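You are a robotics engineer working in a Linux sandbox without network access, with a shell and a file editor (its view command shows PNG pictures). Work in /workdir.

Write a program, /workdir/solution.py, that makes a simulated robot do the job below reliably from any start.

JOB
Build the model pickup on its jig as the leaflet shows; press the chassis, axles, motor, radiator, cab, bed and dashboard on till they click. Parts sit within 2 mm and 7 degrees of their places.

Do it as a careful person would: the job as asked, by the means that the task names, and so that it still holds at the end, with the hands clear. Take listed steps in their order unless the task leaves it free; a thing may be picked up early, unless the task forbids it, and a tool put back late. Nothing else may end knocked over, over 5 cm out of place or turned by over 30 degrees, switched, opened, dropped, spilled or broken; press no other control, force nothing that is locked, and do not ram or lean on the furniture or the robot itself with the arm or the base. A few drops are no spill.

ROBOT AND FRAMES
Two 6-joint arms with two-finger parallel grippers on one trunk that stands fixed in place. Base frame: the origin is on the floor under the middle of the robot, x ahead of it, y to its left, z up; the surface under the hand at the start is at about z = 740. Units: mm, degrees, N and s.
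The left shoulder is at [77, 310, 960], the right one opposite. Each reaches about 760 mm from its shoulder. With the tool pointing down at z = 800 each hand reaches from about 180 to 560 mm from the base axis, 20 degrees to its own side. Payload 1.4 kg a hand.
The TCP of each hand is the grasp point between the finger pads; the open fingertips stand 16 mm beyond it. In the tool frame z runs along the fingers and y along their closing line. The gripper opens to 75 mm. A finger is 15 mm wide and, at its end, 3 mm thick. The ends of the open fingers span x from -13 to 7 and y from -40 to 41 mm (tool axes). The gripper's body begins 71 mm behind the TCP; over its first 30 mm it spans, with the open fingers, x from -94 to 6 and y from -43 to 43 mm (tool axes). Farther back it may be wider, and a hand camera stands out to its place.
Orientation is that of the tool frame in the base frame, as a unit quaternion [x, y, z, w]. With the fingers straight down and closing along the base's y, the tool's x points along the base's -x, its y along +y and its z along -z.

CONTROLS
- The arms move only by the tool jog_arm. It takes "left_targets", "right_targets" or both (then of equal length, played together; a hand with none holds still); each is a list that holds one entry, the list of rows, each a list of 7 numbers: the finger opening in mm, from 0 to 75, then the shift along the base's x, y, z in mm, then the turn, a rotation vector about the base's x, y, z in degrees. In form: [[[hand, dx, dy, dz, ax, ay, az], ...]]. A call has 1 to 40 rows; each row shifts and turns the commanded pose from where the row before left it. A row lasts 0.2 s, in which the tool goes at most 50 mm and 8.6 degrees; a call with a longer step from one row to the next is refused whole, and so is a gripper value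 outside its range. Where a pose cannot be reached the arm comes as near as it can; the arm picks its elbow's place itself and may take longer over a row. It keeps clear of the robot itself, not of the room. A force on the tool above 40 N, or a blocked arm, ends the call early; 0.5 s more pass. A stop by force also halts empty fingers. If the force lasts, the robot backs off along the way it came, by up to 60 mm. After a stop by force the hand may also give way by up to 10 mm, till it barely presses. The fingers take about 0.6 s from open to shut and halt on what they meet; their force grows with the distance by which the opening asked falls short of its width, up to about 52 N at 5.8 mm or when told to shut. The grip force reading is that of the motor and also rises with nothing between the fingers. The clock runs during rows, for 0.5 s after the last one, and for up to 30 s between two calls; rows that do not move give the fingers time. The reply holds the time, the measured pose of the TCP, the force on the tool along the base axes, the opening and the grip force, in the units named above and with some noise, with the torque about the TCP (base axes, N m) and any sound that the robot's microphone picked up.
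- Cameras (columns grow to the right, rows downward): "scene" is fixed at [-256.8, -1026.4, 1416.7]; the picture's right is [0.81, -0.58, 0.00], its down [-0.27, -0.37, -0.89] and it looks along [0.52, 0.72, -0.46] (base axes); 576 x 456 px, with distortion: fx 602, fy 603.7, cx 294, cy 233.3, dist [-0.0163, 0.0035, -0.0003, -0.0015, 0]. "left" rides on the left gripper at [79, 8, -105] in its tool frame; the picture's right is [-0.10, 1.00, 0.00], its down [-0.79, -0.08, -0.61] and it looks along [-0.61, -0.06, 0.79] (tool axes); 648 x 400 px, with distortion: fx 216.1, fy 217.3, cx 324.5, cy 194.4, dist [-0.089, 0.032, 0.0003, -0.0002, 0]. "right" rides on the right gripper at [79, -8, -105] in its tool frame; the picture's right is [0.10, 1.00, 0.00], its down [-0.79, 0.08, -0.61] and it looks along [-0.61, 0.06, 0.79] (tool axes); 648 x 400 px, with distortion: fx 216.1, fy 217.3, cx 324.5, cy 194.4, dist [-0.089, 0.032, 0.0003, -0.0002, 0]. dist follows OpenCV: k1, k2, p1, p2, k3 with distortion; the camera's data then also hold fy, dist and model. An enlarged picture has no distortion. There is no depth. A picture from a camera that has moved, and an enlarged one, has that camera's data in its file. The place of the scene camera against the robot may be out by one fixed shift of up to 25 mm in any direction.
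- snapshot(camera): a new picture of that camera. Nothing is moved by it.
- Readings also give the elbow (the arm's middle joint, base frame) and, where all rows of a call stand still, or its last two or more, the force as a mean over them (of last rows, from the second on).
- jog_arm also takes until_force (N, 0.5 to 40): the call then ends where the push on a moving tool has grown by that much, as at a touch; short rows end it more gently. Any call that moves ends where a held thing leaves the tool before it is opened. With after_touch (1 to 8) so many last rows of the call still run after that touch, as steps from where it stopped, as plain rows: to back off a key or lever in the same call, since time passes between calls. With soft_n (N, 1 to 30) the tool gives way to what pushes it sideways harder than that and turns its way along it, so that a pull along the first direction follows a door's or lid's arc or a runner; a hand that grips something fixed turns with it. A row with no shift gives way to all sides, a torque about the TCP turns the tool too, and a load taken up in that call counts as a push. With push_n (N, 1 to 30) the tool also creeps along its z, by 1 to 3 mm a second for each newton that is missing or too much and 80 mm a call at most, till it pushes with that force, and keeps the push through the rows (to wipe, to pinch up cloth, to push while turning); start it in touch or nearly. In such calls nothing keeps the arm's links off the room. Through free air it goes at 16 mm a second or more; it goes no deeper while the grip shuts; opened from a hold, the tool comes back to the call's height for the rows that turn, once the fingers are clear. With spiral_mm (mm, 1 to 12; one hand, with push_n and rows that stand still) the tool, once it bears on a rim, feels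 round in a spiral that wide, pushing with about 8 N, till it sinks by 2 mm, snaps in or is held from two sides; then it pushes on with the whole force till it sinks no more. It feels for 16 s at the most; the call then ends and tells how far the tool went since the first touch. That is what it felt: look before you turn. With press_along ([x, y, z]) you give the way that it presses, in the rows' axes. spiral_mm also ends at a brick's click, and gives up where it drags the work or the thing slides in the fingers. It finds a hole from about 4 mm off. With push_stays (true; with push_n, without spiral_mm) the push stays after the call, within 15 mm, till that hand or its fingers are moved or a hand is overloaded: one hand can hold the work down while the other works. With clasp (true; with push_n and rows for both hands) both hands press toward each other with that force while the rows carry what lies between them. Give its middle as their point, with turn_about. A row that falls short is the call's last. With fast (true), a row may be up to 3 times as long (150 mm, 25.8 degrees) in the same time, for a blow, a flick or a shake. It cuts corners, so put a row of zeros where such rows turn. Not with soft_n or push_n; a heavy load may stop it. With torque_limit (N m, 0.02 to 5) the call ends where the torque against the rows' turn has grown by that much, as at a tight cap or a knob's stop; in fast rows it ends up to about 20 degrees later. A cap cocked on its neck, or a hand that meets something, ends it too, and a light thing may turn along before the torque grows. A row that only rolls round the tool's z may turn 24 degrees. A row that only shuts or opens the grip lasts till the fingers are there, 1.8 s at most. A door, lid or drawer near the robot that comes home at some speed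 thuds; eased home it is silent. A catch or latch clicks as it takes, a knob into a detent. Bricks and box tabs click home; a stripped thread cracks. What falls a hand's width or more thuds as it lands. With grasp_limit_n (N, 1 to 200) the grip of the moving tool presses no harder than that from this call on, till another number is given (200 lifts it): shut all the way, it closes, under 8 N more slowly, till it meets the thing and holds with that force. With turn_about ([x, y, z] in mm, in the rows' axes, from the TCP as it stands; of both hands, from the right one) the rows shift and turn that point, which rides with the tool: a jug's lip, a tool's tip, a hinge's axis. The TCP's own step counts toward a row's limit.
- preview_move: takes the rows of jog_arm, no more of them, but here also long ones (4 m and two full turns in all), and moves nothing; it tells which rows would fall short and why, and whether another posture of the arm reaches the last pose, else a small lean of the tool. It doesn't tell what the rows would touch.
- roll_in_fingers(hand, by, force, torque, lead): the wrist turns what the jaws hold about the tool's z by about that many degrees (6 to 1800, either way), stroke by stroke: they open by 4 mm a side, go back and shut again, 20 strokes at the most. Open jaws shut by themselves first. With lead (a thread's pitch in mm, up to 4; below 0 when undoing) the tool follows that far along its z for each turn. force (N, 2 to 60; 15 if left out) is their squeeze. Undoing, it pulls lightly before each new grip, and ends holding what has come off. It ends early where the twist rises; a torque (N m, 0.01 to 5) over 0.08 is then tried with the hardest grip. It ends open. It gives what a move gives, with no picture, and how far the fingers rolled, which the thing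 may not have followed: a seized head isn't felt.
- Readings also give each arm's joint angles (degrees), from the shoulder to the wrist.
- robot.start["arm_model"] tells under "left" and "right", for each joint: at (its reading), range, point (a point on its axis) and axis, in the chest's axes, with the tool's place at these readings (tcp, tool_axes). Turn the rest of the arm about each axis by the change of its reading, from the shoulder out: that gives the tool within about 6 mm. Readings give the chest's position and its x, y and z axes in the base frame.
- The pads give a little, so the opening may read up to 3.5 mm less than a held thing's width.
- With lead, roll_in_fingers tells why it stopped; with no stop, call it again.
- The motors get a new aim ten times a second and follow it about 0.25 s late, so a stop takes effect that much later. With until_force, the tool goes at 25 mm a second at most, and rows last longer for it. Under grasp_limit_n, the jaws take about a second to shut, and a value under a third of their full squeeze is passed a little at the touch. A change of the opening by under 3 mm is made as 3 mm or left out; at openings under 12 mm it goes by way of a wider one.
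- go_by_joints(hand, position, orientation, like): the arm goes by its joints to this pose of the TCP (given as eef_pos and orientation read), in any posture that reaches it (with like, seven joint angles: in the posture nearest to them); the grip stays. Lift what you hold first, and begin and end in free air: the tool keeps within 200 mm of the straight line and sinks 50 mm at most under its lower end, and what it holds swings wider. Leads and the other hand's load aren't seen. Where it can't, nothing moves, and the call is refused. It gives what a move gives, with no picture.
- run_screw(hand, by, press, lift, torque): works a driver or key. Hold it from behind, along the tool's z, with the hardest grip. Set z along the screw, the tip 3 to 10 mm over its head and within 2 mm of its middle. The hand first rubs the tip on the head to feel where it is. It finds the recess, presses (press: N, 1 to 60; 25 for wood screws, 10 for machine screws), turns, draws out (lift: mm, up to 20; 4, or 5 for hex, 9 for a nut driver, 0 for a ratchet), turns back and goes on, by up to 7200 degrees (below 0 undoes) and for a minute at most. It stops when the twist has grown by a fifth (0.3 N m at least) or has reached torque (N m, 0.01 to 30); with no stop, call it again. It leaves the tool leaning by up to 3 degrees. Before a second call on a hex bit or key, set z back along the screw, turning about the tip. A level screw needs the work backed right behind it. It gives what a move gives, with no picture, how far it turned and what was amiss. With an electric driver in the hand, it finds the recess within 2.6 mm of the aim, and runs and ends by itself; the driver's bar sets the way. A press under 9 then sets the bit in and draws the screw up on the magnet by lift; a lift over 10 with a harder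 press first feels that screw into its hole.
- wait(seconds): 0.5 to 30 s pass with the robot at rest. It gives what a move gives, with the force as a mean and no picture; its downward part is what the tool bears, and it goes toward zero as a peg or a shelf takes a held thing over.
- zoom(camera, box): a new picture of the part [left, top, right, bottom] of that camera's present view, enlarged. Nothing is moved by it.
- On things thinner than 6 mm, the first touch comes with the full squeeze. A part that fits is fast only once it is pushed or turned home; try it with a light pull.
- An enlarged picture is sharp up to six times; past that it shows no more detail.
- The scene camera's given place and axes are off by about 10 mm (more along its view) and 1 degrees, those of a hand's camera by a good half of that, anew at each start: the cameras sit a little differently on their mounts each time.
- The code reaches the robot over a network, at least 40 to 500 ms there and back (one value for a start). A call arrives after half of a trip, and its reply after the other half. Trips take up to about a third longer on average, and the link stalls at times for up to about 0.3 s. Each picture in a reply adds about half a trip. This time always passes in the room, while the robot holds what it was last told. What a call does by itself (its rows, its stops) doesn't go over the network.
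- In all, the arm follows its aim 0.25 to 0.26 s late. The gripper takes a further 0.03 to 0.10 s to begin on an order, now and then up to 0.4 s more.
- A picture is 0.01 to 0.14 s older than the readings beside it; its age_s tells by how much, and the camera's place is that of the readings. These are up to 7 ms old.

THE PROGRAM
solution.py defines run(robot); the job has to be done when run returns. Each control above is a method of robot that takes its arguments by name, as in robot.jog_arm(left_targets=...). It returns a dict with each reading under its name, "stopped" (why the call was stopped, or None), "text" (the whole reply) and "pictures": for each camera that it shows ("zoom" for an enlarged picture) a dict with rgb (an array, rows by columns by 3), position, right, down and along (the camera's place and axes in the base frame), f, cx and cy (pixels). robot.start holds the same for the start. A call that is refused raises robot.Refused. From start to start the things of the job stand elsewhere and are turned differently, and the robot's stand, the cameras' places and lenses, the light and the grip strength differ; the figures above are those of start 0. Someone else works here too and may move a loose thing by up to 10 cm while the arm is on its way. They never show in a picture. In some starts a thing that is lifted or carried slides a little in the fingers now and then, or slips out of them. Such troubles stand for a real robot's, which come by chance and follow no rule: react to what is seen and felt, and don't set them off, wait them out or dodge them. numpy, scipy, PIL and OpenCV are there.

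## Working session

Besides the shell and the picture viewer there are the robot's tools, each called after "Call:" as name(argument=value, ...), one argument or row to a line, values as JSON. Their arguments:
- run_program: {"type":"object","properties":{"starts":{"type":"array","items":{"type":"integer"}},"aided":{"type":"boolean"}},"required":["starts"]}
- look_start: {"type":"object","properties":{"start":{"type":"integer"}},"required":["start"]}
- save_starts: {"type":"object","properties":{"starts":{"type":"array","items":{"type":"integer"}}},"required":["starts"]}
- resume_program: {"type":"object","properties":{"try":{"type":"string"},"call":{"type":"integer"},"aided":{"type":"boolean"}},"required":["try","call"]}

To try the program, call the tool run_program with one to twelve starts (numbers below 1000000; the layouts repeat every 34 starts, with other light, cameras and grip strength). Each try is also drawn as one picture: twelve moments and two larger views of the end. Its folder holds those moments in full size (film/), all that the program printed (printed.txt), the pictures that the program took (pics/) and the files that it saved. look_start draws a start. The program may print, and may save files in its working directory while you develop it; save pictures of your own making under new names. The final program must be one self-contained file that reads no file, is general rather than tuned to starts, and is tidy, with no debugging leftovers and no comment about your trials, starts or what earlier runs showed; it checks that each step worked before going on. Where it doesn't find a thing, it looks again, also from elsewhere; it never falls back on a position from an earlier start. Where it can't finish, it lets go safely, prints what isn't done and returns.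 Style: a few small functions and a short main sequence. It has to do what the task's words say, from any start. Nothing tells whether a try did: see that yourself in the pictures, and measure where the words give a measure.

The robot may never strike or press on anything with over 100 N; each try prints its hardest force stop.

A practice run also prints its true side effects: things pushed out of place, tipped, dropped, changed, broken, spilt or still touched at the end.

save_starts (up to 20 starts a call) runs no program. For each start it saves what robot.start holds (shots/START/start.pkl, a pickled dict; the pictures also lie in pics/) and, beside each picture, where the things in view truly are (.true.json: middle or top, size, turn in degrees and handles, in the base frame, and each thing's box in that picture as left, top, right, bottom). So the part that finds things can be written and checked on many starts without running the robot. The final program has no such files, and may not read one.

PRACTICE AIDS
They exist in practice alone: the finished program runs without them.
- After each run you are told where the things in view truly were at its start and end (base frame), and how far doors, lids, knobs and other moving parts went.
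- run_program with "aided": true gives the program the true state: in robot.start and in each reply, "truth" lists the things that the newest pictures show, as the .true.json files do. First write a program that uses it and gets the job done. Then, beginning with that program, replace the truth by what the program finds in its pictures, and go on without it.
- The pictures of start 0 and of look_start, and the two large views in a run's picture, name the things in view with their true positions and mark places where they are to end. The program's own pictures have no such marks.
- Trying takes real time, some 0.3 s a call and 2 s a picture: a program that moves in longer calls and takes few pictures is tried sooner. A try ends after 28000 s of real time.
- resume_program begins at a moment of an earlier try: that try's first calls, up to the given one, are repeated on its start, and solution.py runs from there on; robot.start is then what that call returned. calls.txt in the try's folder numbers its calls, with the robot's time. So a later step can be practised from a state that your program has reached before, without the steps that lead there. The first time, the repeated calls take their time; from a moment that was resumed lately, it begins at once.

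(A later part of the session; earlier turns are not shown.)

```bash
cd /workdir && cat src/01_geometry.py src/02_views.py src/03_shapes.py
```

```text
"""Builds the model pickup on its jig.

The world frame is that of the cutting mat: the origin lies in the middle of its near edge, x points
away from the robot, y to the left, z up from its top. The mat's grid tells where a hand's camera
truly is, and shape models of the parts, fitted to the edges in the pictures, tell where the parts are.
Lengths are in mm, angles in degrees.
"""
import itertools
from dataclasses import dataclass, field
from functools import cached_property, lru_cache

import cv2
import numpy as np
from scipy.spatial import ConvexHull
from scipy.spatial.transform import Rotation

cv2.setNumThreads(1)
norm = np.linalg.norm
X, Y, Z = np.eye(3)


# ---------------------------------------------------------------- poses

def turn(vector):
    """Rotation matrix of a rotation vector."""
    return Rotation.from_rotvec(np.radians(np.array(vector, float))).as_matrix()


def turn_of(matrix):
    """Rotation vector of a rotation matrix or of a pose."""
    return np.degrees(Rotation.from_matrix(matrix[..., :3, :3]).as_rotvec())


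def pose(place=(0, 0, 0), rotation=np.eye(3)):
    place, rotation = np.asarray(place, float), np.asarray(rotation)
    out = np.zeros(np.broadcast_shapes(place.shape[:-1], rotation.shape[:-2]) + (4, 4))
    out[..., :3, :3], out[..., :3, 3], out[..., 3, 3] = rotation, place, 1
    return out


def spin(axis, angle, place=(0, 0, 0)):
    """Pose at a place, turned about the x, y or z axis (0, 1, 2); takes arrays of angles."""
    angle = np.radians(angle)
    out = np.zeros(np.shape(angle) + (3, 3))
    i, j = (axis + 1) % 3, (axis + 2) % 3
    out[..., axis, axis] = 1
    out[..., i, i] = out[..., j, j] = np.cos(angle)
    out[..., j, i], out[..., i, j] = np.sin(angle), -np.sin(angle)
    return pose(place, out)


def inv(frame):
    back = np.swapaxes(frame[..., :3, :3], -1, -2)
    return pose(-(back @ frame[..., :3, 3:])[..., 0], back)


def apply(frame, points):
    return np.asarray(points, float) @ np.swapaxes(frame[..., :3, :3], -1, -2) + (
        frame[..., None, :3, 3] if frame.ndim > 2 else frame[:3, 3])


def moved(frame, step):
    """The pose shifted by step[:3] and turned about its own origin by step[3:], in the outer axes."""
    step = np.asarray(step, float)
    rotation = frame[..., :3, :3] if step.shape[-1] == 3 else turn(step[..., 3:]) @ frame[..., :3, :3]
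    return pose(frame[..., :3, 3] + step[..., :3], rotation)


def step_to(start, goal):
    """The step that moves one pose to another."""
    rotation = goal[..., :3, :3] @ np.swapaxes(start[..., :3, :3], -1, -2)
    return np.concatenate([goal[..., :3, 3] - start[..., :3, 3], turn_of(rotation)], -1)


def unit(vector):
    return vector / np.maximum(norm(vector, axis=-1, keepdims=True), 1e-9)


def tool_down(place, yaw=0, lean=0, sideways=0):
    """Tool pose with the fingers down; a positive lean swings them ahead, away from the camera."""
    return spin(2, yaw, place) @ spin(1, -np.asarray(lean)) @ spin(0, sideways) @ spin(1, 180)


# ---------------------------------------------------------------- arm kinematics (side: 1 right, -1 left)

JOINT_LOW = np.array([-148, -88, 2, -88, 2, -118.0])
JOINT_HIGH = np.array([173, 118, 175, 88, 178, 118.0])
TCP_FROM_WRIST = np.array([44.2, 0, 166.2])


def shoulder(side):
    return np.array([60, -300 * side, 960.1])


def links(side, q):
    """Frames of the six joints and of the tool in the robot's base frame."""
    q = np.moveaxis(np.asarray(q, float), -1, 0)
    steps = [spin(2, side * q[0], shoulder(side)), spin(1, q[1], (20, 0, 0)), spin(1, q[2], (0, 0, 264)),
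             spin(1, q[3], (-60, 0, 245)), spin(0, side * (q[4] - 90), (0, 0, 74)), spin(2, side * q[5]),
             pose(TCP_FROM_WRIST)]
    return list(itertools.accumulate(steps, np.matmul))


def joints_for(side, tool):
    """Joint angles for tool poses in the base frame; beyond its reach the elbow is at its stop."""
    wrist = tool[..., :3, 3] - tool[..., :3, :3] @ TCP_FROM_WRIST - shoulder(side)
    heading = np.arctan2(wrist[..., 1], wrist[..., 0])
    local = spin(2, -np.degrees(heading)) @ tool
    x, z = local[..., :3, 0], local[..., :3, 2]
    pitch = np.arctan2(z[..., 0], z[..., 2]) % (2 * np.pi)
    out = np.hypot(wrist[..., 0], wrist[..., 1]) - 20 - 74 * np.sin(pitch)
    up = wrist[..., 2] - 74 * np.cos(pitch)
    upper, fore, crank = 264.0, np.hypot(60, 245), np.arctan2(60, 245)
    cosine = (out ** 2 + up ** 2 - upper ** 2 - fore ** 2) / (2 * upper * fore)
    bend = np.where(cosine < 1, np.arccos(np.clip(cosine, -1, 1)), -crank)
    lift = np.arctan2(out, up) - np.arctan2(fore * np.sin(bend), upper + fore * np.cos(bend))
    level = np.stack([np.cos(pitch), 0 * pitch, -np.sin(pitch)], -1)
    roll = np.arctan2((x * np.cross(z, level)).sum(-1), (x * level).sum(-1))
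    return np.degrees(np.stack([side * heading, lift, bend + crank, pitch - lift - bend - crank,
                                np.pi / 2 - side * np.arcsin(np.clip(z[..., 1], -1, 1)), side * roll], -1))


def joint_margin(q):
    """How far the joints are from their stops and the arm from being stretched out."""
    return np.minimum(np.minimum(q - JOINT_LOW, JOINT_HIGH - q).min(-1), q[..., 2] - 22)


# ---------------------------------------------------------------- pictures and the mat's grid

MAT_DEPTH, MAT_HALF_WIDTH, MAT_THICKNESS, MAT_HEIGHT, GRID, TABLE_RIM = 540, 360, 6, 746, 20, 28


class View:
    """A picture with its lens and the camera's pose in the world."""

    def __init__(self, picture, camera):
        self.rgb, self.camera = picture["rgb"], camera
        self.focal = np.array([picture["f"], picture.get("fy", picture["f"])])
        self.centre = np.array([picture["cx"], picture["cy"]])
        self.dist = np.array(picture.get("dist", np.zeros(5)), float)
        self.size = np.array(self.rgb.shape[1::-1])

    @property
    def lens(self):
        return np.array([[self.focal[0], 0, self.centre[0]], [0, self.focal[1], self.centre[1]], [0, 0, 1]])

    def straightened(self):
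        """The view without the lens's distortion, with a mask of what the hand leaves to be seen."""
        view = View({"rgb": cv2.undistort(self.rgb, self.lens, self.dist), "f": self.focal[0], "fy": self.focal[1],
                     "cx": self.centre[0], "cy": self.centre[1]}, self.camera)
        view.mat, view.shown = self.mat, np.ones(self.rgb.shape[:2], np.uint8)
        for shape, frame in self.hand:
            for solid in shape.solids:
                corners = apply(frame, solid.corners)
                if (apply(inv(self.camera), corners)[:, 2] > 5).all():
                    cv2.fillConvexPoly(view.shown, cv2.convexHull(view.pixels(corners).astype(np.int32)), 0)
        return view

    def pixels(self, points):
        """Where world points lie in the picture."""
        local = (points - self.camera[:3, 3]) @ self.camera[:3, :3]
        flat = local[..., :2] / np.maximum(local[..., 2:], 1e-3)
        if self.dist.any():
            k1, k2, p1, p2, k3 = self.dist
            x, y = flat[..., 0], flat[..., 1]
            r = np.minimum(x * x + y * y, 6)
            flat = flat * (1 + r * (k1 + r * (k2 + r * k3)))[..., None] + np.stack(
                [2 * p1 * x * y + p2 * (r + 2 * x * x), p1 * (r + 2 * y * y) + 2 * p2 * x * y], -1)
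        return flat * self.focal + self.centre

    def rays(self, pixels):
        """Directions of pixels in the camera's axes."""
        flat = cv2.undistortPointsIter(np.array(pixels, float).reshape(-1, 1, 2), self.lens, self.dist, None, None,
                                       (cv2.TERM_CRITERIA_COUNT, 12, 0))[:, 0]
        return np.c_[flat, np.ones(len(flat))]

    def inside(self, pixels, border=1):
        return ((pixels >= border) & (pixels <= self.size - 1 - border)).all(-1)


def sample(image, pixels):
    """The image's values at pixels given as an array of rows by columns by 2."""
    return cv2.remap(image, pixels.astype(np.float32), None, cv2.INTER_LINEAR, borderMode=cv2.BORDER_REPLICATE)


def is_purple(rgb):
    red, green, blue = np.moveaxis(cv2.GaussianBlur(rgb.astype(np.float32), (0, 0), 1.0) + 4, -1, 0)
    return (blue > 1.2 * green) & (red > 0.93 * green) & (blue > 1.03 * red)


def mat_colour(rgb):
    """The logarithm of the mat's colour in a picture, or None if too little of it shows."""
    purple = rgb[is_purple(rgb)]
    return np.median(np.log(purple.astype(np.float32) + 4), 0) if len(purple) > 5000 else None


def grid_points(rgb):
    """Points on the thin bright lines of the mat, strongest first, and the lines' directions."""
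    grey = np.log(cv2.GaussianBlur(rgb.astype(np.float32) @ np.float32([0.35, 0.5, 0.15]), (0, 0), 1.1) + 10)
    gx, gy = cv2.Sobel(grey, -1, 1, 0, ksize=1) / 2, cv2.Sobel(grey, -1, 0, 1, ksize=1) / 2
    xx, yy = cv2.Sobel(grey, -1, 2, 0, ksize=1), cv2.Sobel(grey, -1, 0, 2, ksize=1)
    xy = cv2.Sobel(gx, -1, 0, 1, ksize=1) / 2
    ridge = np.maximum(np.hypot((xx - yy) / 2, xy) - (xx + yy) / 2, 0)
    on_mat = cv2.erode(is_purple(rgb).astype(np.uint8), np.ones((5, 5), np.uint8)) > 0
    y, x = np.nonzero(on_mat & (ridge > 0.004))
    angle = np.arctan2(*(cv2.GaussianBlur(-m * ridge, (0, 0), 1.5)[y, x] for m in (2 * xy, xx - yy))) / 2
    across = np.c_[np.cos(angle), np.sin(angle)]
    offset = across * ((gx[y, x] * across[:, 0] + gy[y, x] * across[:, 1]) / ridge[y, x])[:, None]
    keep = np.flatnonzero(abs(offset).max(1, initial=0) < 0.55)
    keep = keep[np.argsort(-ridge[y, x][keep])[:4000]]
    return (np.c_[x, y] + offset)[keep], across[keep, ::-1] * [-1, 1]


def on_mat_plane(camera, rays):
    ways = rays @ camera[:3, :3].T
    depth = -camera[2, 3] / np.minimum(ways[:, 2], -1e-3)
    return camera[:3, 3] + ways * depth[:, None], ways, depth


def lines_of_patch(points, axis, middle):
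    """For a small patch of roughly placed grid points: the line of each, and whether it lies on it."""
    warps = np.outer(np.exp(1j * np.radians(np.arange(-8, 9, 2))), np.arange(0.86, 1.15, 0.035)).ravel()
    warped = ((points[:, :2] - middle[:2]) @ [1, 1j])[:, None] * warps
    cells = np.zeros(len(points))
    for k, values in enumerate((warped.real, warped.imag)):
        values = values[axis == k] / GRID
        phases = np.exp(2j * np.pi * values).mean(0)
        best = abs(phases).argmax()
        cells[axis == k] = values[:, best] - np.angle(phases[best]) / (2 * np.pi) + np.round(middle[k] / GRID)
    return np.round(cells) * GRID, abs(cells - np.round(cells)) < 0.15


def grow_grid_fit(view, rays, axis, lines, used, doubt):
    """Fits the camera's pose to a patch of the grid, then to ever more of it."""
    camera, rows = view.camera, np.arange(len(rays))
    prior = 30 * np.diag(1 / np.r_[30, 30, doubt[0], [doubt[1]] * 3] ** 2)
    width, spread = 2.0, None
    for round_ in range(14):
        points, ways, depth = on_mat_plane(camera, rays)
        slope = np.eye(3)[axis]
        slope[:, 2] = -ways[rows, axis] / ways[:, 2]
        jacobian = np.c_[slope, np.radians(np.cross(points - camera[:3, 3], slope))]
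        noise = 0.5 * depth / view.focal[0] * norm(slope, axis=1)
        if round_ > 1:
            lines = np.round(points[rows, axis] / GRID) * GRID
            unsure = 6 * np.sqrt(((jacobian @ spread) * jacobian).sum(1))
            used, width = unsure < 3, np.hypot(unsure, 1.5 * noise)
        error = points[rows, axis] - lines
        weight = used / (noise * (1 + (error / width) ** 2)) ** 2
        spread = np.linalg.inv(jacobian.T @ (jacobian * weight[:, None]) + prior)
        camera = moved(camera, -spread @ (jacobian.T @ (weight * error) + prior @ step_to(view.camera, camera)))
    return np.mean(abs(error) < np.minimum(2 * noise + 0.3, 2)), camera, 9 * spread


def camera_from_grid(view, doubt):
    """The camera's pose (up to whole cells) and its covariance, or None if too little grid shows."""
    pixels, along = grid_points(view.rgb)
    if len(pixels) < 200:
        return None
    rays = view.rays(pixels)
    points, ways, depth = on_mat_plane(view.camera, rays)
    run = abs(on_mat_plane(view.camera, view.rays(pixels + along))[0] - points)[:, :2]
    keep = (run.min(1) < 0.4 * run.max(1)) & (depth < 600) & (unit(ways)[:, 2] < -0.3)
    rays, points, axis = rays[keep], points[keep], run[keep].argmin(1)
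    if len(rays) < 150:
        return None
    near = norm(points - view.camera[:3, 3], axis=1) ** -3
    best = (0.0, None, None)
    for middle in points[np.random.default_rng(0).choice(len(points), 8, p=near / near.sum())]:
        patch = norm(points - middle, axis=1) < 50
        if np.bincount(axis[patch], minlength=2).min() >= 30 and best[0] < 0.8:
            lines, used = np.zeros(len(rays)), patch.copy()
            lines[patch], used[patch] = lines_of_patch(points[patch], axis[patch], middle)
            best = max(best, grow_grid_fit(view, rays, axis, lines, used, doubt), key=lambda fit: fit[0])
    if best[0] < 0.6:
        return None
    camera = best[1]
    camera[:2, 3] -= np.round((camera[:2, 3] - view.camera[:2, 3]) / GRID) * GRID
    return camera, best[2]


def cells_off(view):
    """By how many mm (whole cells) the mat's outline lies off its place in this view, or None."""
    reach = 14
    xs = np.arange(-reach * GRID, MAT_DEPTH + reach * GRID, GRID) + GRID / 2
    ys = np.arange(-MAT_HALF_WIDTH - reach * GRID, MAT_HALF_WIDTH + reach * GRID, GRID) + GRID / 2
    pixels = view.pixels(np.stack(np.meshgrid(xs, ys, 0.0, indexing="ij"), -1)[:, :, 0])
    red, green, blue = np.moveaxis(sample(view.rgb, pixels).astype(float), -1, 0)
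    purple = sample(is_purple(view.rgb).astype(np.float32), pixels) > 0.5
    wood = (red > 1.15 * blue) & (green > 1.05 * blue) & (red > 60)
    votes = (view.inside(pixels) * (1.0 * purple - wood)).astype(np.float32)
    outline = np.ones((MAT_DEPTH // GRID, 2 * MAT_HALF_WIDTH // GRID), np.float32)
    score = cv2.matchTemplate(votes, outline, cv2.TM_CCORR)
    second, first = np.sort(score.ravel())[-2:]
    return (np.array(np.unravel_index(score.argmax(), score.shape)) - reach) * GRID if first - second > 2.5 else None


# ---------------------------------------------------------------- shapes made of convex pieces

class Solid:
    """A convex piece of one colour."""

    def __init__(self, corners, colour):
        corners = np.array(corners, float).reshape(-1, 3)
        self.hull, self.colour, self.corners = ConvexHull(corners), colour, corners
        self.planes = np.unique(self.hull.equations.round(4) + 0.0, axis=0)
        self.middle = (corners.min(0) + corners.max(0)) / 2
        self.half = np.ptp(corners, axis=0) / 2

    def depth(self, points):
        """How far points lie outside (below zero: inside)."""
        return (points @ self.planes[:, :3].T + self.planes[:, 3]).max(-1)

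    def edges(self, spacing):
        """Points along its edges, each with the length it stands for, its direction and its two faces' normals."""
        found = []
        for facet, neighbours in enumerate(self.hull.neighbors):
            for k, other in enumerate(neighbours):
                first, second = self.hull.equations[[facet, other], :3]
                if facet < other and first @ second < 0.9995:
                    start, end = self.corners[np.delete(self.hull.simplices[facet], k)]
                    length = norm(end - start)
                    count = int(length / spacing) + 1
                    along = unit(np.cross(first, second))
                    found += [np.r_[start + (end - start) * (i + 0.5) / count, length / count, along, first, second]
                              for i in range(count)]
        return np.array(found)

    def skin(self, spacing, rng):
        """Points spread evenly over its faces, with their normals."""
        a, b, c = np.moveaxis(self.corners[self.hull.simplices], 1, 0)
        areas = np.cumsum(norm(np.cross(b - a, c - a), axis=1) / 2)
        facet = np.searchsorted(areas, np.arange(rng.uniform() * spacing ** 2, areas[-1], spacing ** 2))
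        u, v = (np.outer(np.arange(len(facet)), [0.7548777, 0.5698403]) % 1).T[:, :, None]
        u, v = np.where(u + v > 1, 1 - u, u), np.where(u + v > 1, 1 - v, v)
        return np.c_[a[facet] + u * (b - a)[facet] + v * (c - a)[facet], self.hull.equations[facet, :3]]

    def blocks(self, points, rays):
        """Whether it lies on the rays that run from the points to points + rays."""
        height = points @ self.planes[:, :3].T + self.planes[:, 3] + 0.05
        rate = rays @ self.planes[:, :3].T
        crossing = -height / np.where(abs(rate) < 1e-9, 1e-9, rate)
        entering = rate <= -1e-9
        return np.where(entering, crossing, 0).max(1).clip(0) < np.where(entering, 1, crossing).min(1).clip(None, 1)


class Shape:
    """A rigid thing: points on its edges and on its skin, in its own frame."""

    def __init__(self, *groups):
        self.solids = [solid for group in groups for solid in group]
        self.corners = np.vstack([solid.corners for solid in self.solids])
        self.middles = np.array([solid.middle for solid in self.solids])
        self.halves = np.array([solid.half for solid in self.solids])
        self.middle = (self.corners.min(0) + self.corners.max(0)) / 2
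        self.radius = norm(self.corners - self.middle, axis=1).max()

    def depth(self, points, reach, solids=None):
        """How far points lie outside of it (or of some of its pieces), up to the reach."""
        depth = np.full(len(points), float(reach))
        for solid in self.solids if solids is None else solids:
            near = np.flatnonzero((abs(points - solid.middle) < solid.half + reach).all(1))
            depth[near] = np.minimum(depth[near], solid.depth(points[near]))
        return depth

    @cached_property
    def edges(self):
        """Edge points on the outside: place (3), length, direction (3), two normals (6), and whether it is a crease."""
        found = []
        for solid in self.solids:
            edges = solid.edges(1.5 if self.radius < 60 else 2.5)
            place, along, first, second = edges[:, :3], edges[:, 4:7], edges[:, 7:10], edges[:, 10:13]
            shown, seam = np.zeros((2, len(edges)), bool)
            alike = [other for other in self.solids if other is not solid and other.colour == solid.colour]
            for normal, onward in ((first, np.cross(along, first)), (second, np.cross(second, along))):
                bare = self.depth(place + 0.03 * normal - 0.1 * onward, 1) > 0
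                beyond = place + 0.3 * onward
                seam |= bare & (self.depth(beyond - 0.2 * normal, 1, alike) < 0) & (self.depth(beyond + 0.2 * normal, 1) > 0)
                shown |= bare
            found.append(np.c_[edges, (first * second).sum(1) < 0.75][shown & ~seam])
        return np.vstack(found)

    @cached_property
    def skin(self):
        """Points on the outside: place (3), normal (3), the area each stands for, and its colour."""
        rng, spacing = np.random.default_rng(0), 2.0 if self.radius < 60 else 3.0
        points = np.vstack([np.c_[skin, np.tile((spacing ** 2, solid.colour), (len(skin), 1))]
                            for solid in self.solids for skin in [solid.skin(spacing, rng)]])
        return points[self.depth(points[:, :3] + 0.03 * points[:, 3:6], 1) > 0]

    @cached_property
    def cloud(self):
        """Points on the outside for checks of room; large things get fewer of them."""
        return self.skin[::8, :3] if self.radius > 200 else np.r_[self.skin[:, :3], self.edges[self.edges[:, 13] > 0, :3]]

    @cached_property
    def outline(self):
        """The corners of its convex hull."""
        return self.corners[ConvexHull(self.corners).vertices]

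    def hides(self, points, eye):
        """Which points it hides from an eye, all in its own frame."""
        rays = eye - points
        ways, hidden = unit(rays), np.zeros(len(points), bool)
        ahead = ways @ self.middles.T - (ways * points).sum(1)[:, None]
        apart = (self.middles ** 2).sum(1) - 2 * points @ self.middles.T + (points ** 2).sum(1)[:, None]
        near = apart - np.maximum(ahead, 0) ** 2 < (self.halves ** 2).sum(1)
        for k in np.flatnonzero(near.any(0)):
            tried = np.flatnonzero(near[:, k] & ~hidden)
            hidden[tried] = self.solids[k].blocks(points[tried], rays[tried])
        return hidden

    def seen_edges(self, eye, every=1):
        """The creases and outlines that show from an eye in its own frame."""
        edges = self.edges[::every]
        rays = eye - edges[:, :3]
        first, second = (rays * edges[:, 7:10]).sum(1) > 0, (rays * edges[:, 10:13]).sum(1) > 0
        edges = edges[np.where(edges[:, 13] > 0, first | second, first != second)]
        return edges[~self.hides(edges[:, :3] + 0.03 * (edges[:, 7:10] + edges[:, 10:13]), eye)]

    def seen_skin(self, eye, every=1):
        skin = self.skin[::every]
        skin = skin[((eye - skin[:, :3]) * skin[:, 3:6]).sum(1) > 0]
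        return skin[~self.hides(skin[:, :3], eye)]


BLACK, WHITE, CHROME, GREY, RED, YELLOW, TAN, WOOD, BLUE, GLASS = range(10)


def box(xs, ys, zs, colour):
    return [Solid(list(itertools.product(xs, ys, zs)), colour)]


def prism(outline, axis, ends, colour):
    """An outline in the plane of the other two axes, drawn out along an axis."""
    return [Solid([np.insert(np.array(outline, float), axis, end, 1) for end in ends], colour)]


def rounded(xs, ys, radii):
    """Outline of a rectangle with round corners: one radius, or one for the low and one for the high x."""
    return [(x + r * sx * (np.cos(a) - 1), y + r * sy * (np.sin(a) - 1)) for x, sx, r in zip(xs, (-1, 1), np.ones(2) * radii)
            for y, sy in zip(ys, (-1, 1)) for a in np.radians([0, 30, 60, 90])]


def cushion(xs, ys, zs, radius, frame, colour):
    """A box with all edges rounded."""
    rings = [np.insert(rounded(np.add(xs, (cut, -cut)), np.add(ys, (cut, -cut)), radius - cut), 2, z + way * rise, 1)
             for z, way in zip(zs, (1, -1)) for cut, rise in radius * np.array([(0, 1), (0.13, 0.5), (0.5, 0.13), (1, 0)])]
    return [Solid(apply(frame, np.unique(np.vstack(rings).round(6), axis=0)), colour)]


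def ring(middle, axis, radius, sides):
    across = unit(np.cross(axis, X if abs(axis[0]) < 0.9 else Y))
    angles = np.linspace(0, 2 * np.pi, sides, endpoint=False)[:, None]
    return middle + radius * (1 + 3.3 / sides ** 2) * (np.cos(angles) * across + np.sin(angles) * np.cross(axis, across))


def lathe(place, axis, profile, colour, sides=12):
    """A body of revolution; its profile lists (height, radius)."""
    return [Solid([ring(place + height * axis, axis, radius, sides) for height, radius in profile], colour)]


def tube(path, radius, colour):
    path = np.array(path, float)
    ways = unit(np.diff(path, axis=0))
    rings = [ring(point, way, radius, 12) for point, way in zip(path, unit(np.r_[ways[:1], ways] + np.r_[ways, ways[-1:]]))]
    return [Solid(pair, colour) for pair in zip(rings, rings[1:])]


def arch(half_width, foot, top, bend):
    """Path of a hoop in the plane x = 0."""
    side = [(0, half_width, foot)] + [(0, half_width + bend * (np.cos(a) - 1), top + bend * (np.sin(a) - 1))
                                      for a in np.radians([0, 22.5, 45, 67.5, 90])]
    return np.r_[side, np.multiply(side, (1, -1, 1))[::-1]]


def pegs(height, colour, *places):
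    """Tapered pegs; each place is (x, y, radius)."""
    return [solid for x, y, r in places for solid in lathe((x, y, height), Z, [(0, r), (4, r), (6, r - 0.9)], colour)]
```

```bash
cd /workdir && cat src/04_parts.py src/05_arm.py
```

```text
# ---------------------------------------------------------------- the kit (x ahead, y left, z up from the foot)

def jig_shape():
    return Shape(box((-99.6, 99.6), (-34.8, 34.8), (0, 10), BLUE), box((33.5, 56.9), (-19.8, 19.8), (10, 32.1), BLUE),
                 box((-56.9, -33.2), (-19.8, 19.8), (10, 32.1), BLUE), pegs(32.1, GREY, (45.2, 0, 2.8), (-44.8, 0, 2.1)),
                 prism([(74, 13), (74, -13), (94.2, 0)], 2, (10, 10 + 0.15), WHITE))


def chassis_shape():
    bars = [(-93.8, -81), (-63.2, -28.4), (2, 13.7), (29.4, 65), (74.4, 103.8)]
    studs = [(x, side * y, 2.4) for x, y in ((117, 12), (-117, 12), (98.1, 16), (-88, 16)) for side in (1, -1)]
    keys = [(81.1, 10, 2.9), (81.1, -10, 2), (59, 0, 2.9), (35, 0, 2), (7.9, 0, 2.9), (-34.1, 0, 2), (-56.5, 0, 2.9), (-102, 0, 2)]
    return Shape(prism(rounded((-123, -97.8), (-21.8, 21.8), (3, 0)), 2, (0, 10), BLACK),
                 prism(rounded((110.3, 123), (-21.8, 21.8), (0, 3)), 2, (0, 10), BLACK),
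                 *(box((-97.8, 110.3), ys, (0, 10), BLACK) for ys in ((-21.8, -14.2), (14.2, 21.8))),
                 *(box(xs, (-14.2, 14.2), (0, 10), BLACK) for xs in bars), pegs(10, BLACK, *studs, *keys),
                 prism([(88, 8), (88, -8), (103.7, 0)], 2, (10, 10.15), WHITE))


def axle_shape():
    return Shape(box((-5.9, 5.9), (-33.7, 33.7), (0, 9.8), GREY),
                 *(lathe((0, 0, 5.2), way, [(33.7, 3), (48.1, 3), (50.1, 1.7)], CHROME) for way in (Y, -Y)))


def wheel_shape():
    tyre = [(-8, 19.5), (-6.6, 22), (-4.1, 23), (4.1, 23), (6.6, 22), (8, 19.5)]
    return Shape(lathe((0, 0, 0), Y, tyre, BLACK, 32), lathe((0, 0, 0), Y, [(-8 - 0.1, 18.5), (8 + 0.1, 18.5)], WHITE, 32),
                 lathe((0, 0, 0), Y, [(-8 - 0.2, 14.1), (8 + 0.2, 14.1)], CHROME, 32))


def motor_shape():
    block = [(side * y, z) for y, z in ((11.8, 8.9), (17.1, 15), (17.1, 24.1), (5.9, 27.2)) for side in (1, -1)]
    covers = [cushion((-18.9, 18.9), (-4.2, 4.2), (0, 3.7), 1.2, spin(0, -side * 26, (0, side * 12.5, 25.5)), CHROME) for side in (1, -1)]
    pipes = [tube([(x, side * 16, 20.5), (x - 0.3, side * 18.5, 18.9), (x - 0.6, side * 19.8, 16.5), (x - 3.2, side * 20.1, 8.2)], 1.8, CHROME)
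             for x in np.arange(-1.5, 2) * 9 + 1.7 for side in (1, -1)]
    return Shape(box((-21.8, 21.8), (-11.6, 11.6), (0, 8.9), YELLOW), prism(block, 0, (-20.8, 20.8), YELLOW), *covers, *pipes,
                 lathe((0, 0, 0), Z, [(32.3, 10), (36.4, 10), (38, 1)], CHROME, 24))


def radiator_shape():
    outline = [(side * y, z) for y, z in ((17.8, 8.2), (17.8, 30.9), (16.1, 35.3), (10.1, 38.5), (4, 40.3), (0, 40.8)) for side in (1, -1)]
    lamps = [lathe((0, side * 22.5, 27), X, [(-2.9, 2), (2, 4.5), (6.9, 5)], CHROME, 16) for side in (1, -1)]
    return Shape(box((-6.7, 6.7), (-17.7, 17.7), (0, 8.2), CHROME), prism(outline, 0, (-4.5, 4.6), CHROME), *lamps)


def cab_shape():
    return Shape(prism(rounded((14.8, 32.9), (-30, 30), (0, 4)), 2, (0, 28), RED),
                 prism(rounded((-32.9, -30.2), (-30, 30), (2.9, 0)), 2, (0, 28), RED),
                 *(box((-30.2, 14.8), ys, (0, 28), RED) for ys in ((-30, -26.9), (26.9, 30))),
                 box((-30.2, 14.8), (-26.9, 26.9), (0, 9.2), BLACK), pegs(28, RED, (24, 18, 2.8), (24, -18, 2)),
                 pegs(9.2, RED, *((x, y, r) for x, r in ((-9.6, 2.2), (-20.6, 1.7)) for y in (13.5, -13.5))))


def seat_shape():
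    return Shape(cushion((-11.9, 11.9), (-10.8, 10.8), (0, 12.5), 1.5, pose(), TAN),
                 cushion((-3.4, 3.4), (-11.1, 11.1), (0, 24.1), 2.2, spin(1, -5.5, (-8.3, 0, 11)), TAN))


def dashboard_shape():
    rim = [(0, 7 * np.cos(a), 7 * np.sin(a)) for a in np.radians(np.arange(0, 361, 22.5))]
    return Shape(prism(rounded((-8.8, 8.8), (-28.6, 28.6), 2.2), 2, (0, 10), RED), pegs(10, RED, (0.2, 18, 1.9), (0.2, -18, 2)),
                 tube(apply(spin(1, 14.8, (-15.5, 13, 9)), rim), 1.1, BLACK), tube([(-8.8, 13, 5), (-15.5, 13, 9)], 1.2, BLACK))


def windshield_shape():
    return Shape(box((-5.8, 5.8), (-26.6, 26.6), (0, 7.6), CHROME), tube(arch(24.8, 7.6, 29.6, 3.8), 1.5, CHROME),
                 box((-0.5, 0.5), (-23.5, 23.5), (7.6, 27.5), GLASS))


def bed_shape():
    return Shape(prism(rounded((27, 29.9), (-28, 28), (0, 2)), 2, (0, 26), RED),
                 prism(rounded((-29.9, -27), (-28, 28), (2, 0)), 2, (0, 26), RED),
                 *(box((-27, 27), ys, (11, 26), RED) for ys in ((-28, -25), (25, 28))),
                 box((-27, -16), (-28, 28), (0, 11), RED), box((-2, 27), (-28, 28), (0, 11), RED),
                 box((-27, 27), (-25, 25), (11, 16.2), WOOD),
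                 pegs(16.2, RED, *((x, side * y, 2.4) for x, y in ((18, 15), (-11, 10)) for side in (1, -1))))


def tank_shape():
    return Shape(box((-8.5, 8.5), (-15.9, 15.9), (0, 7.5), BLACK),
                 lathe((0, 0, 17.5), Y, [(-19, 7), (-16.6, 10.3), (16.6, 10.3), (19, 7)], WHITE, 24),
                 *(lathe((0, y, 17.5), Y, [(-1.2, 10.3 + 0.3), (1.2, 10.3 + 0.3)], BLACK, 24) for y in (-10, 10)),
                 lathe((0, 0, 0), Z, [(27, 2.4), (30.1, 2.4)], CHROME))


def roll_bar_shape():
    return Shape(box((-6.5, 6.5), (-22.6, 22.6), (0, 8), CHROME), tube(arch(20, 8, 43.2, 8.8), 2.7, CHROME),
                 *(lathe((0, y, 0), Z, [(8, 2.8), (12, 2.8)], CHROME) for y in (-20, 20)))


def bumper_shape():
    return Shape(prism(rounded((-5.8, 5.8), (-33, 33), 5), 2, (0, 11.4), CHROME),
                 *(lathe((6.5, y, 0), Z, [(1.4, 1), (2, 2.4), (15.2, 2.4), (16.4, 1)], CHROME) for y in (-20, 20)))


def rack_shape():
    return Shape(box((-87.1, 87.1), (-23.8, 23.8), (0, 12.2), WOOD))


def leaflet_shape():
    return Shape([Solid(apply(spin(1, 30), box((0, 3), (-210, 210), (6, 307), WHITE)[0].corners), WHITE)])


@lru_cache(None)
def hand_shape(gap):
    """The hand in the tool's frame. A finger's sections are: z, its back in x, and its inner and outer face in y."""
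    sections = [(16, -5, 0, 2.6), (-13, -31, 0, 8), (-35, -60, 1.8, 17), (-50, -95, 3, 25), (-72, -97, 3, 26)]
    fingers = [Solid([(x, side * (gap / 2 + y), z) for z, back, *ys in pair for x in (back, 6) for y in ys], BLACK)
               for side in (1, -1) for pair in zip(sections, sections[1:])]
    return Shape(fingers, box((-98, 8), (-47, 47), (-92, -62), BLACK), box((-89, -10), (-33, 33), (-168, -92), BLACK),
                 box((-10, 108), (-24, 24), (-139, -112), BLACK), lathe((-44, 0, 0), Z, [(-215, 50), (-168, 50)], BLACK, 8))


# ---------------------------------------------------------------- the arms

CAMERA_MOUNT = {1: pose((79.1, -7.9, -104.6), turn((-30.57, -27.72, 81.05))),
                -1: pose((79.1, 7.9, -104.6), turn((-28.45, -31.36, 91.71)))}
OPEN = 75


class Calibration:
    """Maps an arm's readings to true poses in the world, learnt from the camera's sights of the grid.

    Its values: the shoulder's pose (6), the joints' zeros (6), their give under gravity (6), their
    backlash (6) and the camera's seat on its mount (6).
    """
    USUAL = np.r_[np.zeros(12), 0, 0.05, 0, 0.45, 0.4, 0, -0.13, 0, 0, 0, -0.04, 0, np.zeros(6)]
    DOUBT = np.r_[200, 200, 6, 1, 1, 1, 1, 1, 1, 2, 2, 2, 1e-3, 0.06, 0.06, 0.2, 0.5, 1e-3,
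                  0.03, 0.01, 0.01, 0.01, 0.02, 0.02, 5, 5, 5, 0.6, 0.6, 0.6]
    SCATTER = np.diag([0.4, 0.4, 0.25, 0.06, 0.06, 0.07]) ** 2

    def __init__(self, side):
        self.side, self.values, self.sights = side, self.USUAL.copy(), []
        self.spread = np.diag(self.DOUBT ** 2)
        self.update_frames()

    def update_frames(self):
        self.base = moved(pose(shoulder(self.side) - (260, 0, MAT_HEIGHT)), self.values[:6]) @ pose(-shoulder(self.side))
        self.mount = moved(CAMERA_MOUNT[self.side], self.values[24:])

    def axes(self, frames):
        return np.stack([frame[..., :3, k] * (self.side if k != 1 else 1)
                         for frame, k in zip(frames, (2, 1, 1, 1, 0, 2))], -2)

    def loads(self, q):
        """Gravity's torque on each joint, in N m."""
        frames = links(self.side, q)
        torque = np.zeros(np.shape(q))
        for link, middle, weight in ((1, (0, 0, 132), 12), (2, (-50, 0, 130), 10), (3, (0, 0, 50), 4), (5, (0, 0, 70), 10)):
            lever = (frames[link] @ (*middle, 1))[..., None, :3] - np.stack([f[..., :3, 3] for f in frames[:6]], -2)
            torque += (np.cross(lever, -Z * weight / 1000) * self.axes(frames)).sum(-1) * (np.arange(6) <= link)
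        return torque

    def joint_errors(self, loads, slack):
        return self.values[6:12] + self.values[12:18] * loads + self.values[18:24] * slack

    def tool(self, q, slack):
        return self.base @ links(self.side, q + self.joint_errors(self.loads(q), slack))[-1]

    def linear(self, q, loads, slack):
        """Camera poses for the readings, and how they change with the values."""
        frames = [self.base @ frame for frame in links(self.side, q + self.joint_errors(loads, slack))]
        camera, axes = frames[-1] @ self.mount, self.axes(frames)

        def turning(about, through):
            lever = camera[:, None, :3, 3] - through
            return np.swapaxes(np.concatenate([np.radians(np.cross(about, lever)), about + 0 * lever], -1), 1, 2)

        joint = turning(axes, np.stack([frame[:, :3, 3] for frame in frames[:6]], 1))
        base = np.tile(np.eye(6), (len(q), 1, 1))
        base[:, :, 3:] = turning(np.eye(3), np.tile(apply(self.base, shoulder(self.side)), (3, 1)))
        seat = np.zeros((len(q), 6, 6))
        seat[:, :3, :3] = seat[:, 3:, 3:] = frames[-1][:, :3, :3]
        return camera, np.concatenate([base, joint, joint * loads[:, None], joint * slack[:, None], seat], 2)

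    def doubt(self, q, slack):
        """Covariance of the camera's pose as told by a reading."""
        jacobian = self.linear(q[None], self.loads(q)[None], slack[None])[1][0]
        return jacobian @ self.spread @ jacobian.T + self.SCATTER

    def learn(self, q, slack, camera, spread):
        self.sights.append((q, self.loads(q), slack, camera, np.linalg.inv(spread + self.SCATTER)))
        q, loads, slack, seen, weight = map(np.array, zip(*self.sights))
        for _ in range(3 if len(q) < 20 else 1):
            told, jacobian = self.linear(q, loads, slack)
            error = step_to(told, seen)[..., None]
            surprise = (np.swapaxes(error, 1, 2) @ weight @ error) if len(q) > 8 else 0
            weighted = np.swapaxes(jacobian, 1, 2) @ (weight / np.sqrt(1 + surprise / 20))
            self.spread = np.linalg.inv((weighted @ jacobian).sum(0) + np.diag(self.DOUBT ** -2))
            self.values += self.spread @ ((weighted @ error).sum(0)[:, 0] - (self.values - self.USUAL) / self.DOUBT ** 2)
            self.update_frames()


class Arm:
    """One arm, moved to poses of the world."""

    def __init__(self, robot, name):
        self.robot, self.name, self.side = robot, name, 1 if name == "right" else -1
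        self.calibration = Calibration(self.side)
        self.q, self.slack, self.sounds = None, np.zeros(6), []
        self.last_sight = np.zeros(6), np.zeros(6)
        self.note(robot.start)
        self.aim, self.opening = self.reading, OPEN

    def note(self, reply):
        self.reading = pose(reply[self.name + "_eef_pos"], Rotation.from_quat(reply[self.name + "_orientation"]).as_matrix())
        q = joints_for(self.side, self.reading)
        if self.q is not None:
            self.slack = np.clip(self.slack + (q - self.q) / 0.14, -1, 1)
        self.q, self.gap, self.reply = q, reply[self.name + "_finger_gap"], reply
        self.force = np.array(reply.get(self.name + "_mean force", reply[self.name + "_ft_force"]))
        self.sounds += [line for line in reply["text"].splitlines() if "click" in line or "thud" in line]

    def remainder(self, q):
        """What the calibration left unexplained in the last sight; it holds only near that posture."""
        seen_at, step = self.last_sight
        return step * np.exp(-norm(q - seen_at) ** 2 / 25 ** 2)

    @property
    def tool(self):
        return moved(self.calibration.tool(self.q, self.slack), self.remainder(self.q))

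    def joints(self, tools):
        """The joint readings at which the tool has these poses, backlash left aside."""
        q = joints_for(self.side, inv(self.calibration.base) @ tools)
        return q - self.calibration.joint_errors(self.calibration.loads(q), 0)

    def exact_joints(self, tool):
        q = self.joints(moved(tool, -self.remainder(self.joints(tool))))
        backlash = self.calibration.values[18:24]
        way = q - (self.q + backlash * self.slack)
        return q - backlash * np.where(abs(way) > 0.03, np.sign(way), self.slack)

    def raised(self, q, height, inward):
        """The posture with the tool at least at a height, and drawn toward the shoulder."""
        tool = self.calibration.tool(q, 0)
        way = unit((apply(self.calibration.base, shoulder(self.side)) - tool[:3, 3]) * (1, 1, 0))
        step = inward * way + Z * max(0, height - tool[2, 3])
        return self.joints(moved(tool, step)) if step.any() else q

    def play(self, aims, **options):
        """Runs through commanded poses of the base frame; tells whether the arm kept up with them."""
        for first in range(0, len(aims), 40):
            path = np.array([self.aim, *aims[first:first + 40]])
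            rows = np.c_[np.full(len(path) - 1, self.opening), step_to(path[:-1], path[1:])]
            reply = self.robot.jog_arm(**{self.name + "_targets": [rows.round(4).tolist()]}, **options)
            self.note(reply)
            self.aim = path[-1]
            if reply["stopped"] or "short" in reply["text"]:
                self.aim = self.reading
                return False
        return True

    def through(self, postures, rest=1, stride=40, **options):
        """Moves by the joints through the postures, in rows of at most the stride."""
        aims, start = [], joints_for(self.side, self.aim)
        for goal in postures:
            count = 1
            while True:
                path = links(self.side, np.linspace(start, goal, count + 1))[-1]
                steps = step_to(path[:-1], path[1:])
                need = max(norm(steps[:, :3], axis=1).max() / stride, norm(steps[:, 3:], axis=1).max() / 8.3)
                if need <= 1:
                    break
                count = max(count + 1, int(count * need))
            aims, start = aims + list(path[1:]), goal
        return self.play(aims + aims[-1:] * rest, **options)

    def straight(self, goal, stride=15, **options):
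        """Moves in a straight line to a pose."""
        start = self.tool
        step = step_to(start, goal)
        count = int(norm(step[:3]) / 30) + 1
        between = [self.joints(moved(start, step * k / count)) for k in range(1, count)]
        return self.through(between + [self.exact_joints(goal)], stride=stride, **options)

    def nudge(self, goal, **options):
        """Moves the aim by what the tool lacks to a pose nearby, which makes up for the joints' friction."""
        return self.through([joints_for(self.side, self.aim) + self.exact_joints(goal) - self.q], stride=10, **options)

    def grip(self, opening, rows=4):
        self.opening = opening
        return self.play([self.aim] * rows)

    def look(self):
        """A wide picture. The grid in it corrects the camera's pose and teaches the calibration."""
        view = View(self.robot.snapshot(camera=self.name)["pictures"][self.name], self.tool @ self.calibration.mount)
        doubt = np.sqrt(np.diag(self.calibration.doubt(self.q, self.slack)))
        fit = camera_from_grid(view, (2 * doubt[2], 2 * doubt[3:].max()))
        view.sure, view.hand = False, [(hand_shape(round(self.gap)), self.tool)]
        if fit is None:
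            return view
        told, view.camera = view.camera, fit[0]
        if doubt[:2].max() > 3.5:
            shift = cells_off(view)
            if shift is None:
                view.camera = told
                return view
            view.camera[:2, 3] -= shift
        elif (abs(step_to(told, view.camera)) > 6 * np.hypot(doubt, np.sqrt(np.diag(fit[1])))).any():
            view.camera = told
            return view
        self.calibration.learn(self.q, self.slack, view.camera, fit[1])
        tool = self.calibration.tool(self.q, self.slack)
        told, scatter = tool @ self.calibration.mount, 4 * Calibration.SCATTER
        view.camera = moved(told, scatter @ np.linalg.solve(scatter + fit[1], step_to(told, view.camera)))
        self.last_sight = self.q, step_to(tool, view.camera @ inv(self.calibration.mount))
        view.sure, view.hand = True, [(hand_shape(round(self.gap)), self.tool)]
        return view

    def enlarge(self, view, points):
        """An enlarged picture of world points, from where the wide view was just taken."""
        pixels = np.clip(view.pixels(points), 0, view.size)
        low, high = pixels.min(0), pixels.max(0)
        half = view.size / 2 * np.clip(((high - low) / view.size).max(), 1 / 6, 1)
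        middle = np.clip((low + high) / 2, half, view.size - half)
        box = np.r_[middle - half, middle + half].round().astype(int).tolist()
        close = View(self.robot.zoom(camera=self.name, box=box)["pictures"]["zoom"], view.camera)
        close.sure, close.hand = view.sure, view.hand
        return close
```

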